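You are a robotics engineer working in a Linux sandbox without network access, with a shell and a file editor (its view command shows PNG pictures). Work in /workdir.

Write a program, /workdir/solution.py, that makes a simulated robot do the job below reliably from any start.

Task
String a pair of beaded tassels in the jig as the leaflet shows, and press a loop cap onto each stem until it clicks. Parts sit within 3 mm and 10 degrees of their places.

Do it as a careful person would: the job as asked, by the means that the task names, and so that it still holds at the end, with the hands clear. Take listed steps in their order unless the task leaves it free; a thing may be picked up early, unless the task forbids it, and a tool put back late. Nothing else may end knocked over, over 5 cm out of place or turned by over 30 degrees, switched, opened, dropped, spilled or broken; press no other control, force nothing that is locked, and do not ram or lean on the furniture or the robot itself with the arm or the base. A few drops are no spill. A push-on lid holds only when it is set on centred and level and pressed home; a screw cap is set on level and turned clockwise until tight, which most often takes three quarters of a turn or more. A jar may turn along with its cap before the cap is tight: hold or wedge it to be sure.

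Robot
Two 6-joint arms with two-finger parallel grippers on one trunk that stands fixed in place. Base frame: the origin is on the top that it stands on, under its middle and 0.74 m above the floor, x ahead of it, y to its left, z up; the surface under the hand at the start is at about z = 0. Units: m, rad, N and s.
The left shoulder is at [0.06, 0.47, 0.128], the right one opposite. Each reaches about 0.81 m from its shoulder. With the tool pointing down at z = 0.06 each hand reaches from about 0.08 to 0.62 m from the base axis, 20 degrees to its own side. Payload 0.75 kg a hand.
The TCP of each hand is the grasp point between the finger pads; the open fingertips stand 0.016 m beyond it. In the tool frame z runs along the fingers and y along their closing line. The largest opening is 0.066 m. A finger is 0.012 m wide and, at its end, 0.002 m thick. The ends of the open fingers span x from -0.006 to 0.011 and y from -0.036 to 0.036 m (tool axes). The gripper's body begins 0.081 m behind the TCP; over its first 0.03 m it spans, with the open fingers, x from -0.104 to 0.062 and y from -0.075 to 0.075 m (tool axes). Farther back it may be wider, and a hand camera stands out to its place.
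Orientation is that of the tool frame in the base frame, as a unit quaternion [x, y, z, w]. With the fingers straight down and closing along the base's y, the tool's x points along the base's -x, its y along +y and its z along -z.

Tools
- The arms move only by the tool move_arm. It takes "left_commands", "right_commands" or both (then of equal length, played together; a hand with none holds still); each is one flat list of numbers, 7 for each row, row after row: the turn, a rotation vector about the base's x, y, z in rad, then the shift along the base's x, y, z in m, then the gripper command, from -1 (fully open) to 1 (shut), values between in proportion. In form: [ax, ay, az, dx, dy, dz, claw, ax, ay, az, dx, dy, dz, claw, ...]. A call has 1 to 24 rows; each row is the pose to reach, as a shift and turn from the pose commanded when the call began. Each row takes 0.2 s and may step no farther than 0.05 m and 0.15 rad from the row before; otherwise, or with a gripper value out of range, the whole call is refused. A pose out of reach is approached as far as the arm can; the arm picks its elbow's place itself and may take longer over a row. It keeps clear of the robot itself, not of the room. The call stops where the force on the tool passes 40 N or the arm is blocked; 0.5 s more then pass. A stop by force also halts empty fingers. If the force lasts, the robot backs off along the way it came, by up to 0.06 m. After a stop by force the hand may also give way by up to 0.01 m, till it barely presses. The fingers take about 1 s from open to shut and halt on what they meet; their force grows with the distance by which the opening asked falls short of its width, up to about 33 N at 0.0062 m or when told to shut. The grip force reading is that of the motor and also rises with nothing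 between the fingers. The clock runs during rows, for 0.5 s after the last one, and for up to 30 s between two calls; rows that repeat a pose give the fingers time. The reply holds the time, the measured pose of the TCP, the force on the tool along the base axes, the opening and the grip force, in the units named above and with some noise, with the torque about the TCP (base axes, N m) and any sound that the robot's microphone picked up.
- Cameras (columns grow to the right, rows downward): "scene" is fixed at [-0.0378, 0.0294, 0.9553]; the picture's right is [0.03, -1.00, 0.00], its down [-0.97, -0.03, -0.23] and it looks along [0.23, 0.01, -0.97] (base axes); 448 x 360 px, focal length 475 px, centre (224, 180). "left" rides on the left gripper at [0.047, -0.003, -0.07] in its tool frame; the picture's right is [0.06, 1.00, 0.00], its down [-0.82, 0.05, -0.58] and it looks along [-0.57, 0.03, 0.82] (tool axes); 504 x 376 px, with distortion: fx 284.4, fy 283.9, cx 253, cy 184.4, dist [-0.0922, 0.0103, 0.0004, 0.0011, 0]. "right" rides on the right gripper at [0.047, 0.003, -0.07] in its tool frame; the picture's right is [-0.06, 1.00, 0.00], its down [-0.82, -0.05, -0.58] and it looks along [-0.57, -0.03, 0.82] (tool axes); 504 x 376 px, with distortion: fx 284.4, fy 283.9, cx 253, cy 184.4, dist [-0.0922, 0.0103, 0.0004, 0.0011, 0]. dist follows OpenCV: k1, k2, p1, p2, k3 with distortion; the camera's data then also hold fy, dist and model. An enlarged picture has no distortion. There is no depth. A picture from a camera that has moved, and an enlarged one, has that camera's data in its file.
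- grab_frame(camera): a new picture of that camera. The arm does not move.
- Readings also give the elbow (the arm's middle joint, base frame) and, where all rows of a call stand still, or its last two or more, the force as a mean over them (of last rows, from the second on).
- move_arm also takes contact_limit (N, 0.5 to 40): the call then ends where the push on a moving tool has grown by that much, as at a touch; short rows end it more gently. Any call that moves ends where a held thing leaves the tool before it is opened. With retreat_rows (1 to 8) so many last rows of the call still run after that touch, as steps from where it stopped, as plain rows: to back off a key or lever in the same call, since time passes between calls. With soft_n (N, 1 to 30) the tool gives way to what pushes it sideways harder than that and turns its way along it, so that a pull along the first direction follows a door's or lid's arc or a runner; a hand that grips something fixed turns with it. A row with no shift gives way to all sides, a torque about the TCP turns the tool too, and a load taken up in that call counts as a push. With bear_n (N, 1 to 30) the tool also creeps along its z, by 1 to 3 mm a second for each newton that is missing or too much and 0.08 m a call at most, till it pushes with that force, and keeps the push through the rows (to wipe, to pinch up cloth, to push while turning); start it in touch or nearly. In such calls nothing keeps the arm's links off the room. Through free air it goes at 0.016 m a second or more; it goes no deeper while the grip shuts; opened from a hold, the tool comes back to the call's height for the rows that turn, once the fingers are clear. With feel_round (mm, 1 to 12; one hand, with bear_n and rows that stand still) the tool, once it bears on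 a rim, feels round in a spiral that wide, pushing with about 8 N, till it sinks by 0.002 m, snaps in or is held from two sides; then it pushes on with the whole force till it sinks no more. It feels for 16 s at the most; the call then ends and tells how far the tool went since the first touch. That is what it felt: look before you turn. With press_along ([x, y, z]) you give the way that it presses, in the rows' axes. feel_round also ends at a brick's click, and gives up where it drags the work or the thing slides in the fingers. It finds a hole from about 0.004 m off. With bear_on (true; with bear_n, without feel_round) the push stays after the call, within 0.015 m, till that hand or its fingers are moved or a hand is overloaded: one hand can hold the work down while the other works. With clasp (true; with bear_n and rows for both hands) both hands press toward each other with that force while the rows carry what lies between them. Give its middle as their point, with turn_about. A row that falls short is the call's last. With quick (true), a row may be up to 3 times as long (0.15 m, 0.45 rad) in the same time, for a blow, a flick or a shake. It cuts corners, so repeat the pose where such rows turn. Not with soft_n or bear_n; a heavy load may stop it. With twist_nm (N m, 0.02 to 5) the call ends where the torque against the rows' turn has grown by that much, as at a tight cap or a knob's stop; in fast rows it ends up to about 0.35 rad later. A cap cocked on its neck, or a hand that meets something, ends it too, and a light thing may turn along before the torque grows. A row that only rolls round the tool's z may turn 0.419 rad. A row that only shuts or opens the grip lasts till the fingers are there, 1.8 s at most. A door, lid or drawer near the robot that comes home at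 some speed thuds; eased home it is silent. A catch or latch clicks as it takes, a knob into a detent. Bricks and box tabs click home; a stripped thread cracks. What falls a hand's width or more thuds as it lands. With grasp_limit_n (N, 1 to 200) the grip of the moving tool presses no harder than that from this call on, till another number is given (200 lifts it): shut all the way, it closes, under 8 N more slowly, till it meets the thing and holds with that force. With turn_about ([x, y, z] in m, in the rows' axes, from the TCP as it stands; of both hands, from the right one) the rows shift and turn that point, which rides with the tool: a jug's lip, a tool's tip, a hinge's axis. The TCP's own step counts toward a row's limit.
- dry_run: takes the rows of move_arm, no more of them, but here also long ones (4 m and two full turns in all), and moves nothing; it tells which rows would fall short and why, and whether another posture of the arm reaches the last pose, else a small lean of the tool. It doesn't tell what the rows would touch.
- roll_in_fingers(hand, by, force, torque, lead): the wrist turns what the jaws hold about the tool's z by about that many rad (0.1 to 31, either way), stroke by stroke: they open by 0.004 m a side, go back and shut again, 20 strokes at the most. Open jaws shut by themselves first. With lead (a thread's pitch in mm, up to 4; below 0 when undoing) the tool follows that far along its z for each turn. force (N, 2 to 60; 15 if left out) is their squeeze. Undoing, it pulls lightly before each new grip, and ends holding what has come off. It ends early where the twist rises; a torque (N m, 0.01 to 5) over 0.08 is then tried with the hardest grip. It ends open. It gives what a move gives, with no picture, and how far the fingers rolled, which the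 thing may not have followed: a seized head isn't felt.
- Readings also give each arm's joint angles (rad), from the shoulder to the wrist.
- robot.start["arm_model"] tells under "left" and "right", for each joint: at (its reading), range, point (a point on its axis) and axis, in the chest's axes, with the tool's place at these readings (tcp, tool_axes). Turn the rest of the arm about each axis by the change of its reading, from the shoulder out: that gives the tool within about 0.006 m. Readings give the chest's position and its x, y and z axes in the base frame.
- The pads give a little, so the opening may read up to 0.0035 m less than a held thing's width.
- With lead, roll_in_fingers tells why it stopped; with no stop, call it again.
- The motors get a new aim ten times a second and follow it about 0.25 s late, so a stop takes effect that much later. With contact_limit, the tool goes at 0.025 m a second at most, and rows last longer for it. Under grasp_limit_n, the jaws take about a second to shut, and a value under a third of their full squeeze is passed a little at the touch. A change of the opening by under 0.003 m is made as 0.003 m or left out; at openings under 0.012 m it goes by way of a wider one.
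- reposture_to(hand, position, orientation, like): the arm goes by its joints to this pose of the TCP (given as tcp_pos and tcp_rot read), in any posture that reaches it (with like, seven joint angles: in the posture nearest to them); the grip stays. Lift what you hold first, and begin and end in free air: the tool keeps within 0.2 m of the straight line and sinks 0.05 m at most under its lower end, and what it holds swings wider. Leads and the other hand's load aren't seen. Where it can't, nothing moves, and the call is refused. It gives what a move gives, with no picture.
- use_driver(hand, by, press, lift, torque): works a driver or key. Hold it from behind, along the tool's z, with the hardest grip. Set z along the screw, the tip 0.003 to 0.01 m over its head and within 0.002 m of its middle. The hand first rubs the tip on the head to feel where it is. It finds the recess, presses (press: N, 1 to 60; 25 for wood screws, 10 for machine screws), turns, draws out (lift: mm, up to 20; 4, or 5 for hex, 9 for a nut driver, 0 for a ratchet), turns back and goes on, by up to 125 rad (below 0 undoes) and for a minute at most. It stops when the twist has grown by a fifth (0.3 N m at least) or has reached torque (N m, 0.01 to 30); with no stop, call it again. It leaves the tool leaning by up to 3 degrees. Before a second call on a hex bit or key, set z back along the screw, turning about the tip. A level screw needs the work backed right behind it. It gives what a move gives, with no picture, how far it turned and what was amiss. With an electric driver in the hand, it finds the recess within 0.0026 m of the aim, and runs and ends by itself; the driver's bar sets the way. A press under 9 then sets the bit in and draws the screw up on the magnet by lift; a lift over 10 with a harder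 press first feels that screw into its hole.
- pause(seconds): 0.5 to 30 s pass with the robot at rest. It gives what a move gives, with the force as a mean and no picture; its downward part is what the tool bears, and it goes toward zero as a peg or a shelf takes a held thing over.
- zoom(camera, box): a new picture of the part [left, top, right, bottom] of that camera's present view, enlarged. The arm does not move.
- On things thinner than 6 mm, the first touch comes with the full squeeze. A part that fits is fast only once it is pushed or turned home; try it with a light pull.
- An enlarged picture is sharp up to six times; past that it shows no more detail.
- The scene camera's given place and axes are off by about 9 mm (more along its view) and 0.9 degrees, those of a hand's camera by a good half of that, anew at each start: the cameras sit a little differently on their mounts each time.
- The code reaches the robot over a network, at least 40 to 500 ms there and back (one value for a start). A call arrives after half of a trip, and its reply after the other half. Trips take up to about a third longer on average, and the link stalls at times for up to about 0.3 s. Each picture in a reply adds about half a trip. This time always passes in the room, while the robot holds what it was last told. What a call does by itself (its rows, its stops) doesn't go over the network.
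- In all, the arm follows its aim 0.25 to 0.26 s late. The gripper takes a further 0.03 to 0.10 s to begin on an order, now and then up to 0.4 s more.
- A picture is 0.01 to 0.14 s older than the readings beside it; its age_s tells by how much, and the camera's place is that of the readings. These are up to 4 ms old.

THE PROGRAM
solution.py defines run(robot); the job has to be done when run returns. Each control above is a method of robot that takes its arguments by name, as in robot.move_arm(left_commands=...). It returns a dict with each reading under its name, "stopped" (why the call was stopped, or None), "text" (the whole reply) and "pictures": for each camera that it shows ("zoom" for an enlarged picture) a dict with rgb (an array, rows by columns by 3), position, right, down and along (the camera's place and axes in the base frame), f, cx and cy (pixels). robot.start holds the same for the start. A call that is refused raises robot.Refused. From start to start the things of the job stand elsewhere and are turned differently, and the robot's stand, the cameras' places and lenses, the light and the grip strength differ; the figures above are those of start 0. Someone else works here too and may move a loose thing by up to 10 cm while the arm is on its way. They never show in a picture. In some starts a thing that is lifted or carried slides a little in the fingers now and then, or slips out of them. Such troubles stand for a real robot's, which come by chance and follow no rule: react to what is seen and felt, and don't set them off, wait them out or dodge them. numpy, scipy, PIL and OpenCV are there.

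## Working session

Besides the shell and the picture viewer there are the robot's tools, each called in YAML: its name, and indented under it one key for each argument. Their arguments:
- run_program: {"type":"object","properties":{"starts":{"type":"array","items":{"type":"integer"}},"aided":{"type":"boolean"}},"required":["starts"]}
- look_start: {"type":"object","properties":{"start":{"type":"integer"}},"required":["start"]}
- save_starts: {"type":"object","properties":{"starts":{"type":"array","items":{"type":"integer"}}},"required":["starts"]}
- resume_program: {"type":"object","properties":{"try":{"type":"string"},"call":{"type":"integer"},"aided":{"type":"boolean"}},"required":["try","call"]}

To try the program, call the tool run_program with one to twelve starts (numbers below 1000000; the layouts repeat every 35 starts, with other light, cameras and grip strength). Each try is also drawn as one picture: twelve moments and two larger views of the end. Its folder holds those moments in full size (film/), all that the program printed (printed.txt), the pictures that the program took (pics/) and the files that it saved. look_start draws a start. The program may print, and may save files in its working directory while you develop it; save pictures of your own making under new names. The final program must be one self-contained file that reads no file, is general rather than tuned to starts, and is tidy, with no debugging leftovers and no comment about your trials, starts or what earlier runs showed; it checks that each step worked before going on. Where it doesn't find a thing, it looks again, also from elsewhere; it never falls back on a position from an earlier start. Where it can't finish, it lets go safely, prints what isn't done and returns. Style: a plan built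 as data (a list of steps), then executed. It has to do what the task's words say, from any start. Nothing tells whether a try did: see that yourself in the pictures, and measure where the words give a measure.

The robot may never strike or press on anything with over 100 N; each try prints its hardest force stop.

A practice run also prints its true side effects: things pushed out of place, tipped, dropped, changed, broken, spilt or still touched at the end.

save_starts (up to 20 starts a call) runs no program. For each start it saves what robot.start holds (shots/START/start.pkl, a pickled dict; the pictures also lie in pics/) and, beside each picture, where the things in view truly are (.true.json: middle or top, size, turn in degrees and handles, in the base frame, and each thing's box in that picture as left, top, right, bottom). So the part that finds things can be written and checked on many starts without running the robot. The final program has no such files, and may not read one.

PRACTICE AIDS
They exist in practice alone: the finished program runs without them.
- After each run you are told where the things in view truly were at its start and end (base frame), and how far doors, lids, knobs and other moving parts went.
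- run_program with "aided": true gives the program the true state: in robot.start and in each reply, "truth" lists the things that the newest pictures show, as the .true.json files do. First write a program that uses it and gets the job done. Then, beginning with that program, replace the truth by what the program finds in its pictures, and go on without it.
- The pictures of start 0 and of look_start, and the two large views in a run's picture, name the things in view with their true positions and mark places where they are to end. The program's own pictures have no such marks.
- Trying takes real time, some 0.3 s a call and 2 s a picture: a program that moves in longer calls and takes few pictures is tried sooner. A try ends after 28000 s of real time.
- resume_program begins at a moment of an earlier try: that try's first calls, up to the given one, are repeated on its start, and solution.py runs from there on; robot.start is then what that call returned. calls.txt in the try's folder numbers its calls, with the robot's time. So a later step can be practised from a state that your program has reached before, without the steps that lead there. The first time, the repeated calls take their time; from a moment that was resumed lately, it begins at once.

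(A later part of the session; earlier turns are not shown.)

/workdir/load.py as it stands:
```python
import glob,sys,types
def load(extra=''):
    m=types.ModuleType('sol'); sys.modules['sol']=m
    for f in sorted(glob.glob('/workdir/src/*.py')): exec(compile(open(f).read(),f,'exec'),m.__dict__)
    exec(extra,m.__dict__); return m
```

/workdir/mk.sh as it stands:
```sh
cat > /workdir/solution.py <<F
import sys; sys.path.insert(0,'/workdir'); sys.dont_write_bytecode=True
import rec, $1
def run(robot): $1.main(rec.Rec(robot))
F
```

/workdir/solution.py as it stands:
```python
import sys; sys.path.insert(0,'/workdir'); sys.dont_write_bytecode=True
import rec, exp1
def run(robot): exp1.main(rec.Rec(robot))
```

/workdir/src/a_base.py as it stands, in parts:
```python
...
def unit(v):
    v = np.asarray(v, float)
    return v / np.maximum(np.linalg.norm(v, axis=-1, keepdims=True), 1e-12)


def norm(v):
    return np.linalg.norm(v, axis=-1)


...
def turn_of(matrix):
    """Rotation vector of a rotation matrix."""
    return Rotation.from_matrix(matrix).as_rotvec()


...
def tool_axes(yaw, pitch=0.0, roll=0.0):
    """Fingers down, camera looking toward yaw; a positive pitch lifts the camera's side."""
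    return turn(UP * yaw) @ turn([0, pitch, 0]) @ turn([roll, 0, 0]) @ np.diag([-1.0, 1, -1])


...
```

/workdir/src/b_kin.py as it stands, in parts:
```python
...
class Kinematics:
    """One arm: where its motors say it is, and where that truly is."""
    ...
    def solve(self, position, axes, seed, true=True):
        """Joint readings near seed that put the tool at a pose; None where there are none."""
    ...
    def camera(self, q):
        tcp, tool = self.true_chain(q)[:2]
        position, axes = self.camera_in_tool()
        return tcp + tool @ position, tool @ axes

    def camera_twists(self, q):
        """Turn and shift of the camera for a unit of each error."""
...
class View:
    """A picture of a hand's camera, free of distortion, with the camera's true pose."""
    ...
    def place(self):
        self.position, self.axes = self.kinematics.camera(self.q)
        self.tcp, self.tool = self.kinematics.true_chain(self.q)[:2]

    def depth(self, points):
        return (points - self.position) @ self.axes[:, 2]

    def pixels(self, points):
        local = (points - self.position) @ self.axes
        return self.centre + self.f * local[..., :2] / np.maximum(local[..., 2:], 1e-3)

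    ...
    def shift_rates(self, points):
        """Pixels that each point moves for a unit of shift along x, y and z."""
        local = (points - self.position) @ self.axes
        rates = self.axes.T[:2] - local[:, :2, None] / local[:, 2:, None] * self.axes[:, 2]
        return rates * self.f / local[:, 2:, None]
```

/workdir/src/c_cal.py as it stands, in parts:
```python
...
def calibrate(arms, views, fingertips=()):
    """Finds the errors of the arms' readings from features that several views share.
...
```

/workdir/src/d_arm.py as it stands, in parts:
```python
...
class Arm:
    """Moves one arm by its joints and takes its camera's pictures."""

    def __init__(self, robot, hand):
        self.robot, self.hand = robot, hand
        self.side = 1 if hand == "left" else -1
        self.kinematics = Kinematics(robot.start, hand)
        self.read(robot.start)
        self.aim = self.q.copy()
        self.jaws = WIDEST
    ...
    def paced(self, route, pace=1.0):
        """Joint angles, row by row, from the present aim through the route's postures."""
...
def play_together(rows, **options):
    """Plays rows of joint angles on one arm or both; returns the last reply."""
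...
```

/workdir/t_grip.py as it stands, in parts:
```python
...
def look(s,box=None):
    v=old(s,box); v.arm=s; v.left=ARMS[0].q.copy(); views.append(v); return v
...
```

View /workdir/tmp/m.png

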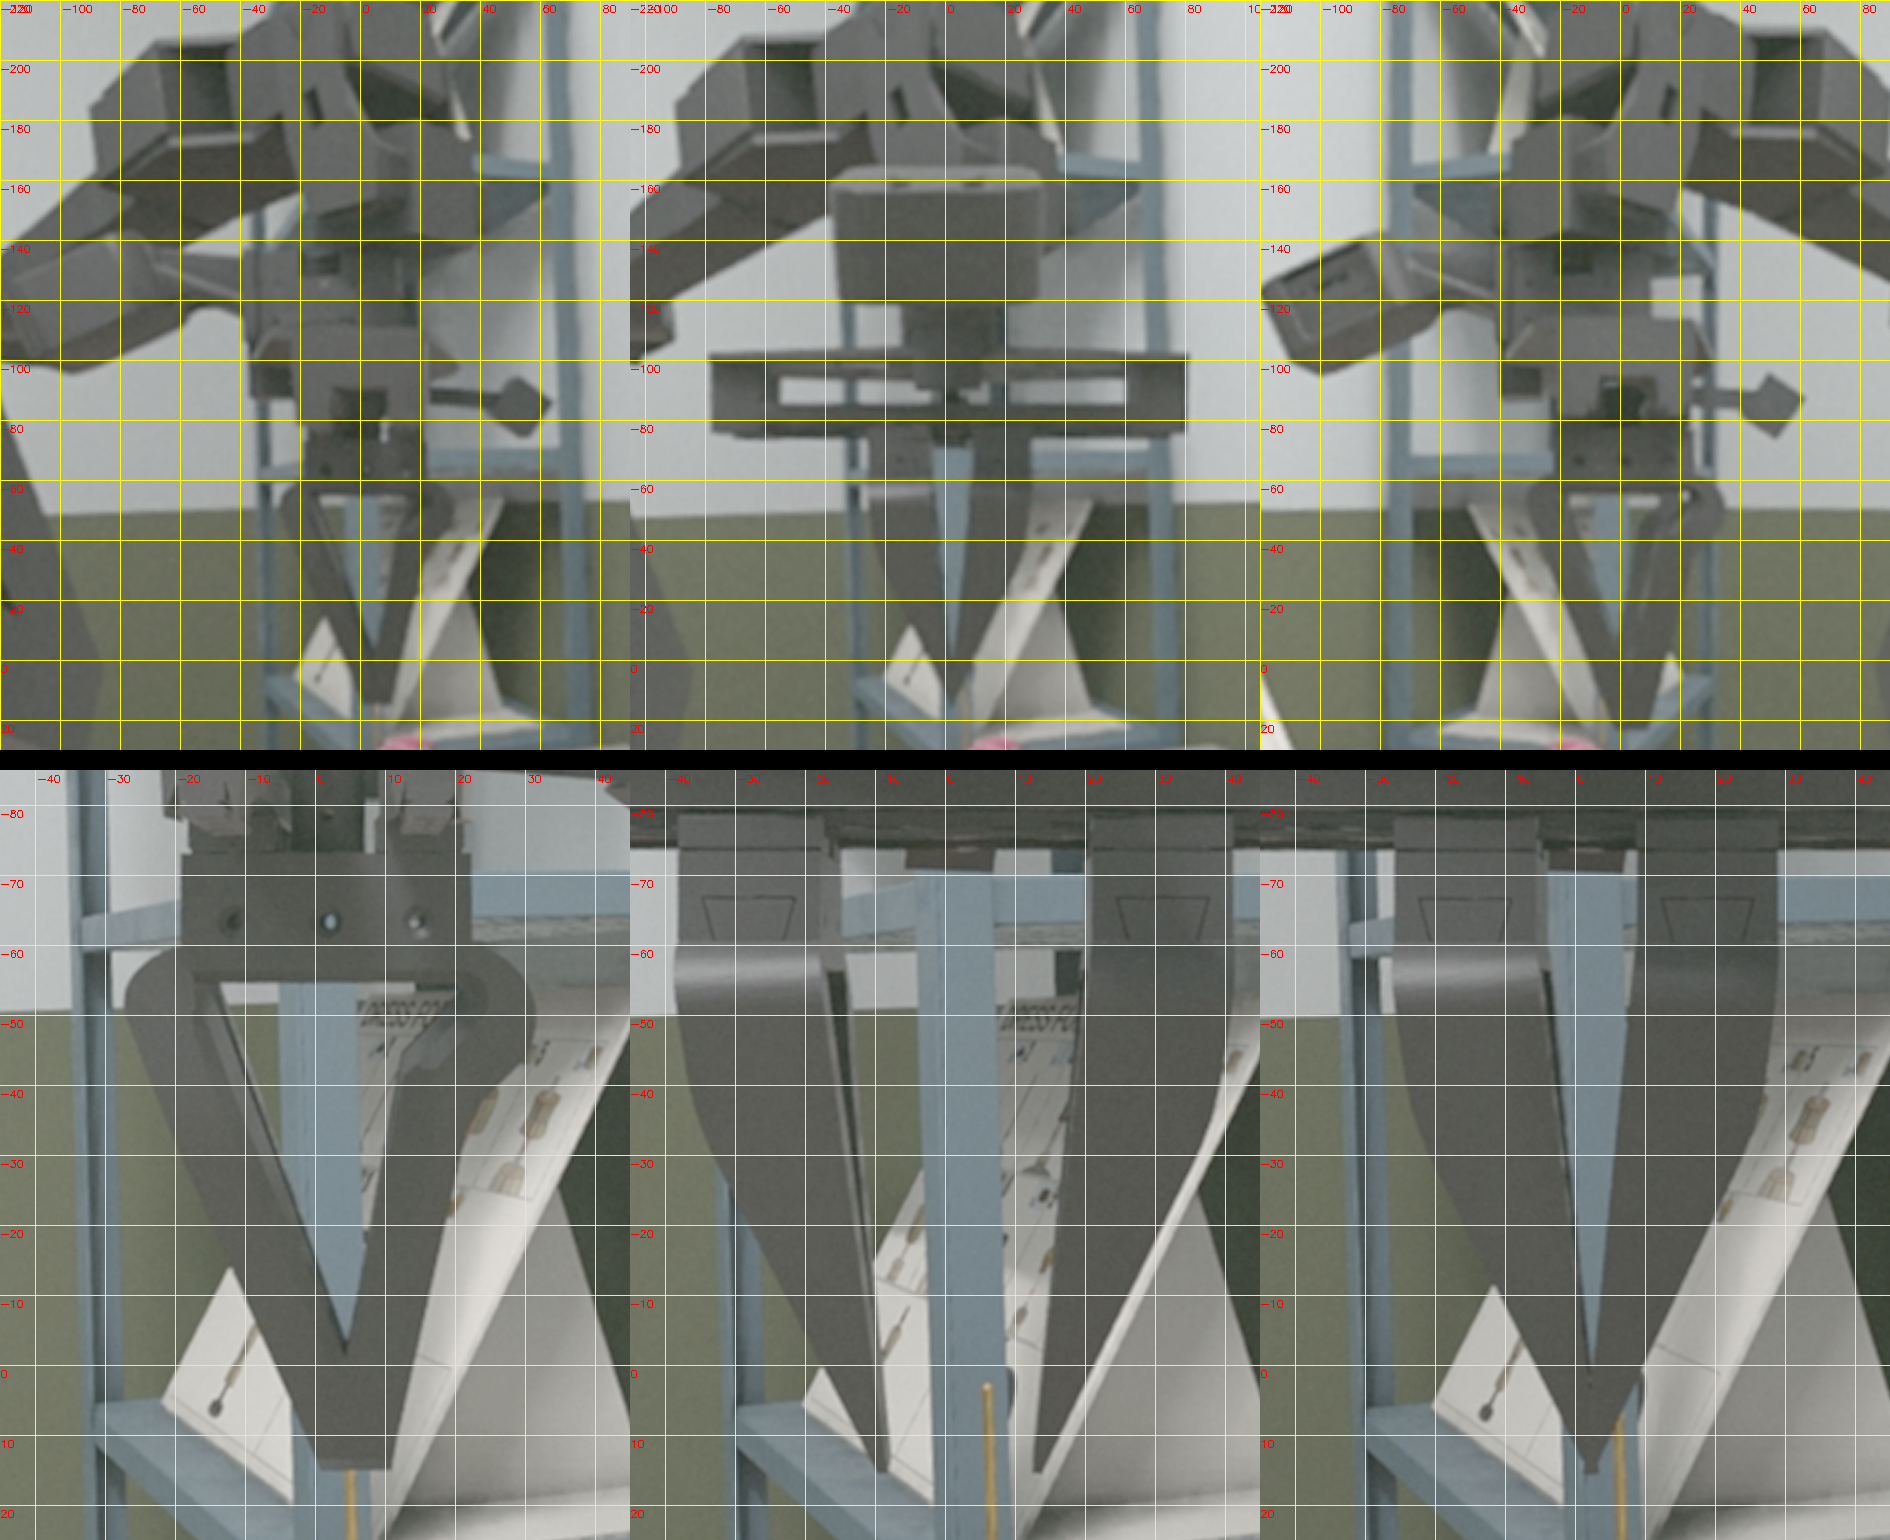

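```bash
cd /workdir; cat > src/b_zfinger.py <<'E'


# ---------------------------------------------------------------- the fingers in the pictures

# Corners of a finger in the tool's axes; y counts outward from half the opening.
FINGER = np.array([(-1, 0, 16), (9, 0, 16), (-1, 1.5, 16), (9, 1.5, 16), (-29, 6, -50), (22, 5, -40),
                   (-26, 26, -42), (19, 23, -32), (30, 6, -50), (30, 28, -50), (-29, 28, -55)]) * MM


def finger_points(corners, side, opening):
    return (corners + [0, opening / 2, 0]) * [1, side, 1]


def finger_mask(view, margin):
    """True where a finger hides the picture."""
    mask = np.zeros(view.rgb.shape[:2], np.uint8)
    for side in (-1, 1):
        corners = view.pixels(view.tcp + finger_points(FINGER, side, view.opening) @ view.tool.T)
        hull = cv2.convexHull(np.round(corners).astype(np.int32))
        cv2.fillConvexPoly(mask, hull, 1)
        cv2.polylines(mask, [hull], True, 1, 1 + int(2 * margin * view.f / 0.09))
    return mask > 0
E
cat > opt_survey.py <<'E'
import pickle,sys
from load import load
S=load(); from sol import *
np.set_printoptions(precision=2,suppress=True,linewidth=220)
rng=np.random.default_rng(int(sys.argv[1]))
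st=pickle.load(open('shots/8/start.pkl','rb')); K=Kinematics(st,'left'); pic=st['pictures']['left']
v=View(pic,K,K.at,0.066); mask=finger_mask(v,4*MM)
G=np.array([(x,y,0.012) for x in np.arange(0.02,0.45,0.025) for y in np.arange(-0.02,0.45,0.025) if np.hypot(x-0.06,y-0.47)>0.14 and np.hypot(x-0.02,y)>0.07 and not(x>0.41 and y<0.1)])
F=np.r_[np.c_[rng.uniform(0.15,0.36,50),rng.uniform(0.13,0.33,50),np.full(50,.012)],np.c_[rng.uniform(0.2,0.36,25),rng.uniform(0.38,0.5,25),np.full(25,.015)],np.c_[rng.uniform(0.17,0.3,15),rng.uniform(-0.04,0.08,15),np.full(15,.04)],[(0.41+0.5*z,rng.uniform(-0.15,0.2),z) for z in rng.uniform(0.02,0.2,50)],np.c_[rng.uniform(0.15,0.36,15),rng.uniform(-0.3,-0.13,15),np.full(15,.012)]]
BODY=np.array([(x,y,z) for x,ys,z in((-23,76,-77),(23,76,-77),(63,10,-76),(-100,25,-96),(-122,25,-120),(-70,25,-142),(0,35,16),(0,40,-200),(40,0,-200),(-40,0,-200)) for y in(-ys,ys)])*MM
def vis(X):
    u=v.pixels(X); ok=(v.depth(X)>0.05)&(u>12).all(1)&(u<v.size-12).all(1); ui=np.clip(u,0,v.size-1).astype(int); return ok&~mask[ui[:,1],ui[:,0]]
C=[]
while len(C)<1500:
    ps=(round(rng.uniform(0.12,0.34),2),round(rng.uniform(0.12,0.38),2),rng.choice([0.21,0.22,0.24]),10*rng.integers(-21,8),5*rng.integers(-8,8),5*rng.integers(-5,6))
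    p=np.array(ps[:3]); T=tool_axes(*np.array(ps[3:])*DEG); B=p+BODY@T.T
    if B[:,2].min()<0.19 or B[:,1].min()<0.05 or B[:,0].max()>0.44 or B[:,0].min()<0.04: continue
    q=K.solve(p,T,[0.9,0,1.6,0,1.5,0.9+ps[3]*DEG])
    if q is None or (q<K.limits[:,0]+.25).any() or (q>K.limits[:,1]-.2).any() or q[4]<0.5 or q[2]<0.7 or abs(q[3])>1.1: continue
    v.q=q; v.place(); d=unit(G-v.position); cov=vis(G)&(d[:,2]<-0.75)
    ok=vis(F)&(unit(F-v.position)[:,2]<-0.3); tw=K.camera_twists(q); Jp=v.shift_rates(F)*ok[:,None,None]
    Je=-Jp@(np.cross(tw[:,:3],(F-v.position)[:,None])+tw[:,3:]).transpose(0,2,1)
    Jp=Jp*0.8; Je=Je*0.8
    C.append((ps,q,cov,np.einsum('nij,nik->jk',Je,Je),Jp.transpose(0,2,1)@Je,Jp.transpose(0,2,1)@Jp))
tests=[]
for p,yaw,pitch in(([.25,0,.2],-65,0),([.25,0,.2],-65,-35),([.25,0,.2],-65,-85),([.2,.25,.02],-50,0),([.3,.2,.02],-140,0),([.2,.25,.2],40,30),([.2,.25,.2],-140,30)):
    q=K.solve(np.array(p),tool_axes(yaw*DEG,pitch*DEG),[0.9,0,1.6,0,1.5 if pitch>-60 else -0.6,0.9+yaw*DEG]); tw=K.camera_twists(q); c,A=K.camera(q)
    tests.append(np.cross(tw[:,:3],A[:,2]*(0.1 if len(tests)<5 else 0.27))+tw[:,3:])
tests=np.array(tests)
def cost(sel,show=False):
    cov=sum(C[i][2].astype(int) for i in sel); H=sum(C[i][3] for i in sel); W=sum(C[i][4] for i in sel); V=sum(C[i][5] for i in sel)+np.eye(3)
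    sp=ERROR_SPREAD.copy(); sp[6:12]=1e-6; sp[0]=1e-6; sp[17]=3e-4; sp[14]=0.002
    Sg=np.linalg.inv(H-np.einsum('nij,nik->jk',W,np.linalg.solve(V,W))+np.diag(sp**-2))
    e=np.sqrt(np.einsum('tji,jk,tki->t',tests,Sg,tests))*1e3
    o=sorted(sel,key=lambda i:-C[i][0][3]); tr=sum(max(norm(np.subtract(C[a][0][:3],C[b][0][:3]))/0.046,norm(turn_of(tool_axes(*np.array(C[a][0][3:])*DEG)@tool_axes(*np.array(C[b][0][3:])*DEG).T))/0.14) for a,b in zip(o,o[1:]))
    if show: print(np.bincount(cov),e,tr,[tuple(float(x) for x in C[i][0]) for i in o])
    return np.mean(np.maximum(0,3-cov)**2)*3+e.mean()+tr*0.003
sel=list(rng.choice(len(C),11)); c=cost(sel)
for it in range(14000):
    s=list(sel); s[rng.integers(len(s))]=rng.integers(len(C)); n=cost(s)
    if n<c+0.01*(1-it/12000)*rng.exponential(): sel,c=s,n
print(c); cost(sel,True)
E
export OMP_NUM_THREADS=1; python3 opt_survey.py 1 & python3 opt_survey.py 2; wait
```

```text
1.2975370625231908
[ 0  1  7 82 64 54 25 25 29  8  1] [1.29 1.28 1.32 0.85 1.   0.77 0.78] 48.078044359825604 [(0.23, 0.12, 0.24, 70.0, 35.0, 5.0), (0.22, 0.36, 0.24, 60.0, 35.0, -25.0), (0.14, 0.22, 0.24, 20.0, 30.0, 0.0), (0.14, 0.15, 0.22, -20.0, -15.0, -10.0), (0.33, 0.18, 0.24, -40.0, -5.0, -5.0), (0.19, 0.36, 0.24, -60.0, 5.0, 0.0), (0.31, 0.35, 0.24, -80.0, 25.0, 10.0), (0.33, 0.22, 0.24, -100.0, 30.0, 20.0), (0.25, 0.38, 0.24, -130.0, 35.0, 0.0), (0.23, 0.15, 0.24, -170.0, 35.0, 10.0), (0.24, 0.24, 0.24, -190.0, 30.0, 0.0)]
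1.3329692664931942
[ 0  0 16 58 70 63 36 31 18  4] [1.19 1.15 1.19 0.85 0.99 0.84 0.86] 53.419351202689555 [(0.14, 0.17, 0.24, 50.0, 30.0, -25.0), (0.25, 0.36, 0.24, 20.0, 30.0, -5.0), (0.21, 0.19, 0.24, 10.0, 35.0, -20.0), (0.16, 0.15, 0.24, -20.0, 20.0, -25.0), (0.16, 0.14, 0.24, -20.0, 30.0, -15.0), (0.15, 0.38, 0.24, -60.0, -35.0, 0.0), (0.25, 0.32, 0.24, -150.0, 35.0, -20.0), (0.34, 0.33, 0.22, -170.0, 30.0, -5.0), (0.21, 0.33, 0.24, -180.0, 35.0, 20.0), (0.3, 0.13, 0.24, -190.0, 35.0, 5.0), (0.29, 0.14, 0.24, -200.0, 35.0, -20.0)]
```

```bash
cd /workdir; cat > exp2.py <<'E'
from load import load
S=load(); from sol import *
import pickle
np.set_printoptions(precision=2,suppress=True,linewidth=220)
SURVEY=[(0.23,0.14,0.24,70,35,5),(0.22,0.36,0.24,60,35,-25),(0.14,0.22,0.24,20,30,0),(0.14,0.16,0.22,-20,-15,-10),(0.33,0.18,0.24,-40,-5,-5),(0.22,0.25,0.22,-50,-35,0),(0.19,0.36,0.24,-60,5,0),(0.31,0.35,0.24,-80,25,10),(0.33,0.22,0.24,-100,30,20),(0.25,0.38,0.24,-130,35,0),(0.23,0.15,0.24,-170,35,10),(0.24,0.24,0.24,-190,30,0)]
def ik(a,p,R,seed=None):
    q=a.kinematics.solve(np.array(p),R,a.aim if seed is None else seed); assert q is not None; return q
def goto(A,ps):
    x,y,z,yaw,pitch,roll=ps
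    play_together({a:a.paced([ik(a,[x,y*a.side,z],tool_axes(yaw*DEG*a.side,pitch*DEG,roll*DEG*a.side))]) for a in A})
def survey(A):
    views=[]
    goto(A,(0.25,0.22,0.26,0,0,0))
    for ps in SURVEY:
        goto(A,ps); views+=[a.look() for a in A]
    P,ag=calibrate([a.kinematics for a in A],views); print('cal',len(P),ag)
    return views,P
def main(robot):
    A=L,R=[Arm(robot,h) for h in HANDS]
    views,P=survey(A); truth={}; shots=[]
    def note(r):
        for t in r.get('truth',[]): truth[t['name'],tuple(t['centre'])]=t
    for a in A: note(robot.grab_frame(camera=a.hand))
    note(robot.start)
    for ps in [(0.24,0.24,0.22,-190,30,0),(0.26,0.2,0.21,-100,20,0),(0.19,0.33,0.22,-60,5,0),(0.16,0.24,0.22,10,30,0)]:
        goto(A,ps)
        for a in A:
            v=a.look(); note(robot.last); m=finger_mask(v,2*MM)
            for t in list(truth.values()):
                c=np.array(t['centre']); u=v.pixels(c)
                if 'leaflet' in t['name'] or (c[1]*a.side<0 and 'jig' not in t['name']) or (u<20).any() or (u>v.size-20).any() or m[int(u[1]),int(u[0])]: continue
                w=42 if t['size'][2]<0.03 else 110
                shots.append((t,a.look([u[0]-w,u[1]-w*.75,u[0]+w,u[1]+w*.75]),a.hand))
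    goto(A,(0.14,0.14,0.22,0,25,0)); fing=[]
    for j in (WIDEST,0.035,0.012):
        for a in A: a.jaws=j
        play_together({a:[a.aim] for a in A})
        for a in A:
            v=a.look([140,70,360,200] if j>0.05 else [180,100,320,190]); fing.append((a.hand,v))
    pickle.dump((views,P,truth,shots,fing),open('data.pkl','wb'))
E
sh mk.sh exp2
```

```text
(no output)
```

run_program:
  starts: [1,15,22,3]
  aided: true

```text
start 1: the program crashed; ended at 41 s after 42 calls; force stops 0; side effects: none; picture: runs/008_start1/film.png
truly, at the start (base frame, m): tassel jig middle [0.235, 0.021, 0.021], turned 56.0 degrees; pink tassel middle [0.309, 0.311, 0.09], turned 90.0 degrees; brass bell cap middle [0.253, 0.311, 0.016], turned 90.0 degrees; pink silk ball middle [0.325, 0.267, 0.02], turned 60.0 degrees; green drum bead middle [0.272, 0.147, 0.011], turned 76.0 degrees; stone spacer middle [0.343, 0.173, 0.008], turned -79.0 degrees; pink tassel middle [0.309, -0.231, 0.09], turned 90.0 degrees; brass bell cap middle [0.229, -0.266, 0.013], turned -156.0 degrees; pink silk ball middle [0.197, -0.175, 0.02], turned 90.0 degrees; stone spacer middle [0.197, -0.119, 0.013], turned 90.0 degrees; green drum bead middle [0.353, -0.102, 0.01], turned 89.0 degrees; stone spacer middle [0.179, -0.245, 0.013], turned 117.0 degrees; pearl bead middle [0.146, -0.129, 0.008], turned 13.0 degrees; brass loop cap middle [0.214, 0.178, 0.015], turned 69.0 degrees; brass loop cap middle [0.253, -0.175, 0.02], turned 90.0 degrees; blue silk ball middle [0.253, 0.199, 0.02], turned 90.0 degrees
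truly, at the end (base frame, m): tassel jig middle [0.235, 0.021, 0.021], turned 56.0 degrees; pink tassel middle [0.309, 0.311, 0.09], turned 90.0 degrees; brass bell cap middle [0.253, 0.311, 0.016], turned 90.0 degrees; pink silk ball middle [0.325, 0.267, 0.02], turned 60.0 degrees; stone spacer middle [0.118, 0.296, 0.005], turned 100.0 degrees; green drum bead middle [0.272, 0.147, 0.011], turned 76.0 degrees; stone spacer middle [0.343, 0.173, 0.008], turned -79.0 degrees; pearl bead middle [0.07, 0.269, 0.007], turned 0.0 degrees; pink tassel middle [0.309, -0.231, 0.09], turned 90.0 degrees; brass bell cap middle [0.229, -0.266, 0.013], turned -156.0 degrees; pink silk ball middle [0.197, -0.175, 0.02], turned 90.0 degrees; stone spacer middle [0.197, -0.119, 0.013], turned 90.0 degrees; green drum bead middle [0.353, -0.102, 0.01], turned 89.0 degrees; stone spacer middle [0.179, -0.245, 0.013], turned 117.0 degrees; pearl bead middle [0.146, -0.129, 0.008], turned 13.0 degrees; brass loop cap middle [0.214, 0.178, 0.015], turned 69.0 degrees
cal 481 [np.int64(1827), np.int64(1540)]
Traceback (most recent call last):
  File "solution.py", line 3, in run
    def run(robot): exp2.main(rec.Rec(robot))
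                    ~~~~~~~~~^^^^^^^^^^^^^^^^
  File "/workdir/exp2.py", line 33, in main
    shots.append((t,a.look([u[0]-w,u[1]-w*.75,u[0]+w,u[1]+w*.75]),a.hand))
                    ~~~~~~^^^^^^^^^^^^^^^^^^^^^^^^^^^^^^^^^^^^^^^
  File "/workdir/src/d_arm.py", line 75, in look
    picture = self.robot.zoom(camera=self.hand, box=[int(v) for v in box])["pictures"]["zoom"]
              ~~~~~~~~~~~~~~~^^^^^^^^^^^^^^^^^^^^^^^^^^^^^^^^^^^^^^^^^^^^^
  File "/workdir/rec.py", line 17, in call
    try: r=getattr(s._r,name)(**kw)
           ~~~~~~~~~~~~~~~~~~^^^^^^
Refused: -7 is not a number from 0 to 376

start 15: the program crashed; ended at 38 s after 42 calls; force stops 0; side effects: none; picture: runs/008_start15/film.png
truly, at the start (base frame, m): tassel jig middle [0.249, 0.102, 0.021], turned 38.0 degrees; pink tassel middle [0.359, 0.361, 0.09], turned 90.0 degrees; brass bell cap middle [0.283, 0.36, 0.016], turned -99.0 degrees; pink silk ball middle [0.373, 0.314, 0.02], turned 42.0 degrees; stone spacer middle [0.294, 0.321, 0.013], turned -177.0 degrees; green drum bead middle [0.26, 0.288, 0.019], turned -105.0 degrees; stone spacer middle [0.393, 0.243, 0.008], turned 97.0 degrees; pearl bead middle [0.172, 0.353, 0.007], turned 176.0 degrees; pink tassel middle [0.36, -0.183, 0.09], turned 90.0 degrees; brass bell cap middle [0.291, -0.216, 0.013], turned 122.0 degrees; pink silk ball middle [0.248, -0.127, 0.02], turned 90.0 degrees; stone spacer middle [0.248, -0.071, 0.013], turned 90.0 degrees; green drum bead middle [0.42, -0.075, 0.011], turned -63.0 degrees; stone spacer middle [0.347, -0.057, 0.013], turned 114.0 degrees; pearl bead middle [0.227, -0.227, 0.008], turned 147.0 degrees; brass loop cap middle [0.202, 0.371, 0.007], turned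 138.0 degrees
truly, at the end (base frame, m): tassel jig middle [0.249, 0.102, 0.021], turned 38.0 degrees; pink tassel middle [0.359, 0.361, 0.09], turned 90.0 degrees; brass bell cap middle [0.283, 0.36, 0.016], turned -99.0 degrees; pink silk ball middle [0.373, 0.314, 0.02], turned 42.0 degrees; stone spacer middle [0.294, 0.321, 0.013], turned -177.0 degrees; green drum bead middle [0.26, 0.288, 0.019], turned -105.0 degrees; stone spacer middle [0.393, 0.243, 0.008], turned 97.0 degrees; pearl bead middle [0.172, 0.353, 0.007], turned 176.0 degrees; pink tassel middle [0.36, -0.183, 0.09], turned 90.0 degrees; brass bell cap middle [0.291, -0.216, 0.013], turned 122.0 degrees; pink silk ball middle [0.248, -0.127, 0.02], turned 90.0 degrees; stone spacer middle [0.248, -0.071, 0.013], turned 90.0 degrees; green drum bead middle [0.42, -0.075, 0.011], turned -63.0 degrees; stone spacer middle [0.347, -0.057, 0.013], turned 114.0 degrees; pearl bead middle [0.227, -0.227, 0.008], turned 147.0 degrees; brass loop cap middle [0.202, 0.371, 0.007], turned 138.0 degrees
cal 315 [np.int64(1414), np.int64(1129)]
Traceback (most recent call last):
  File "solution.py", line 3, in run
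    def run(robot): exp2.main(rec.Rec(robot))
                    ~~~~~~~~~^^^^^^^^^^^^^^^^
  File "/workdir/exp2.py", line 33, in main
    shots.append((t,a.look([u[0]-w,u[1]-w*.75,u[0]+w,u[1]+w*.75]),a.hand))
                    ~~~~~~^^^^^^^^^^^^^^^^^^^^^^^^^^^^^^^^^^^^^^^
  File "/workdir/src/d_arm.py", line 75, in look
    picture = self.robot.zoom(camera=self.hand, box=[int(v) for v in box])["pictures"]["zoom"]
              ~~~~~~~~~~~~~~~^^^^^^^^^^^^^^^^^^^^^^^^^^^^^^^^^^^^^^^^^^^^^
  File "/workdir/rec.py", line 17, in call
    try: r=getattr(s._r,name)(**kw)
           ~~~~~~~~~~~~~~~~~~^^^^^^
Refused: -2 is not a number from 0 to 376

start 22: the program crashed; ended at 44 s after 42 calls; force stops 0; side effects: none; picture: runs/008_start22/film.png
truly, at the start (base frame, m): tassel jig middle [0.291, 0.064, 0.021], turned 19.0 degrees; pink tassel middle [0.359, 0.361, 0.09], turned 90.0 degrees; brass bell cap middle [0.233, 0.3, 0.016], turned 160.0 degrees; pink silk ball middle [0.382, 0.318, 0.02], turned 1.0 degrees; stone spacer middle [0.213, 0.346, 0.008], turned 83.0 degrees; green drum bead middle [0.243, 0.197, 0.01], turned -12.0 degrees; stone spacer middle [0.225, 0.395, 0.008], turned -148.0 degrees; pearl bead middle [0.282, 0.319, 0.015], turned 110.0 degrees; pink tassel middle [0.359, -0.181, 0.09], turned 90.0 degrees; brass bell cap middle [0.303, -0.181, 0.016], turned 90.0 degrees; pink silk ball middle [0.247, -0.125, 0.02], turned 90.0 degrees; stone spacer middle [0.328, -0.032, 0.005], turned -150.0 degrees; green drum bead middle [0.424, -0.127, 0.011], turned -132.0 degrees; stone spacer middle [0.359, -0.069, 0.013], turned 90.0 degrees; pearl bead middle [0.247, -0.181, 0.015], turned 90.0 degrees; brass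 loop cap middle [0.341, 0.258, 0.015], turned -78.0 degrees
truly, at the end (base frame, m): tassel jig middle [0.291, 0.064, 0.021], turned 19.0 degrees; pink tassel middle [0.359, 0.361, 0.09], turned 90.0 degrees; brass bell cap middle [0.233, 0.3, 0.016], turned 160.0 degrees; pink silk ball middle [0.382, 0.318, 0.02], turned 1.0 degrees; stone spacer middle [0.213, 0.346, 0.008], turned 83.0 degrees; green drum bead middle [0.243, 0.197, 0.01], turned -12.0 degrees; stone spacer middle [0.225, 0.395, 0.008], turned -148.0 degrees; pearl bead middle [0.282, 0.319, 0.015], turned 110.0 degrees; pink tassel middle [0.359, -0.181, 0.09], turned 90.0 degrees; brass bell cap middle [0.303, -0.181, 0.016], turned 90.0 degrees; pink silk ball middle [0.247, -0.125, 0.02], turned 90.0 degrees; stone spacer middle [0.328, -0.032, 0.005], turned -150.0 degrees; green drum bead middle [0.424, -0.127, 0.011], turned -132.0 degrees; stone spacer middle [0.359, -0.069, 0.013], turned 90.0 degrees; pearl bead middle [0.247, -0.181, 0.015], turned 90.0 degrees; brass loop cap middle [0.341, 0.258, 0.015], turned -78.0 degrees
cal 273 [np.int64(998), np.int64(1252)]
Traceback (most recent call last):
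  File "solution.py", line 3, in run
    def run(robot): exp2.main(rec.Rec(robot))
                    ~~~~~~~~~^^^^^^^^^^^^^^^^
  File "/workdir/exp2.py", line 33, in main
    shots.append((t,a.look([u[0]-w,u[1]-w*.75,u[0]+w,u[1]+w*.75]),a.hand))
                    ~~~~~~^^^^^^^^^^^^^^^^^^^^^^^^^^^^^^^^^^^^^^^
  File "/workdir/src/d_arm.py", line 75, in look
    picture = self.robot.zoom(camera=self.hand, box=[int(v) for v in box])["pictures"]["zoom"]
              ~~~~~~~~~~~~~~~^^^^^^^^^^^^^^^^^^^^^^^^^^^^^^^^^^^^^^^^^^^^^
  File "/workdir/rec.py", line 17, in call
    try: r=getattr(s._r,name)(**kw)
           ~~~~~~~~~~~~~~~~~~^^^^^^
Refused: 527 is not a number from 0 to 504

start 3: the program crashed; ended at 36 s after 42 calls; force stops 0; side effects: none; picture: runs/008_start3/film.png
truly, at the start (base frame, m): tassel jig middle [0.23, -0.002, 0.021], turned 164.0 degrees; pink tassel middle [0.309, 0.211, 0.09], turned 90.0 degrees; brass bell cap middle [0.276, 0.161, 0.016], turned -79.0 degrees; pink silk ball middle [0.333, 0.171, 0.02], turned -174.0 degrees; stone spacer middle [0.233, 0.186, 0.013], turned 120.0 degrees; green drum bead middle [0.175, 0.143, 0.019], turned 129.0 degrees; stone spacer middle [0.346, 0.229, 0.005], turned -82.0 degrees; pearl bead middle [0.085, 0.159, 0.007], turned -75.0 degrees; pink tassel middle [0.309, -0.331, 0.09], turned 90.0 degrees; brass bell cap middle [0.163, -0.211, 0.013], turned -132.0 degrees; pink silk ball middle [0.179, -0.313, 0.02], turned -50.0 degrees; stone spacer middle [0.24, -0.262, 0.013], turned -98.0 degrees; green drum bead middle [0.309, -0.275, 0.019], turned 90.0 degrees; stone spacer middle [0.341, -0.227, 0.009], turned 146.0 degrees; pearl bead middle [0.357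, -0.189, 0.008], turned 122.0 degrees; brass loop cap middle [0.234, 0.147, 0.015], turned 96.0 degrees
truly, at the end (base frame, m): tassel jig middle [0.23, -0.002, 0.021], turned 164.0 degrees; pink tassel middle [0.309, 0.211, 0.09], turned 90.0 degrees; brass bell cap middle [0.276, 0.161, 0.016], turned -79.0 degrees; pink silk ball middle [0.333, 0.171, 0.02], turned -174.0 degrees; stone spacer middle [0.233, 0.186, 0.013], turned 120.0 degrees; green drum bead middle [0.175, 0.143, 0.019], turned 129.0 degrees; stone spacer middle [0.346, 0.229, 0.005], turned -82.0 degrees; pearl bead middle [0.085, 0.159, 0.007], turned -75.0 degrees; pink tassel middle [0.309, -0.331, 0.09], turned 90.0 degrees; brass bell cap middle [0.163, -0.211, 0.013], turned -132.0 degrees; pink silk ball middle [0.179, -0.313, 0.02], turned -50.0 degrees; stone spacer middle [0.24, -0.262, 0.013], turned -98.0 degrees; green drum bead middle [0.309, -0.275, 0.019], turned 90.0 degrees; stone spacer middle [0.341, -0.227, 0.009], turned 146.0 degrees; pearl bead middle [0.357, -0.189, 0.008], turned 122.0 degrees; brass loop cap middle [0.234, 0.147, 0.015], turned 96.0 degrees
cal 480 [np.int64(2058), np.int64(1430)]
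Traceback (most recent call last):
  File "solution.py", line 3, in run
    def run(robot): exp2.main(rec.Rec(robot))
                    ~~~~~~~~~^^^^^^^^^^^^^^^^
  File "/workdir/exp2.py", line 33, in main
    shots.append((t,a.look([u[0]-w,u[1]-w*.75,u[0]+w,u[1]+w*.75]),a.hand))
                    ~~~~~~^^^^^^^^^^^^^^^^^^^^^^^^^^^^^^^^^^^^^^^
  File "/workdir/src/d_arm.py", line 75, in look
    picture = self.robot.zoom(camera=self.hand, box=[int(v) for v in box])["pictures"]["zoom"]
              ~~~~~~~~~~~~~~~^^^^^^^^^^^^^^^^^^^^^^^^^^^^^^^^^^^^^^^^^^^^^
  File "/workdir/rec.py", line 17, in call
    try: r=getattr(s._r,name)(**kw)
           ~~~~~~~~~~~~~~~~~~^^^^^^
Refused: -15 is not a number from 0 to 376
```

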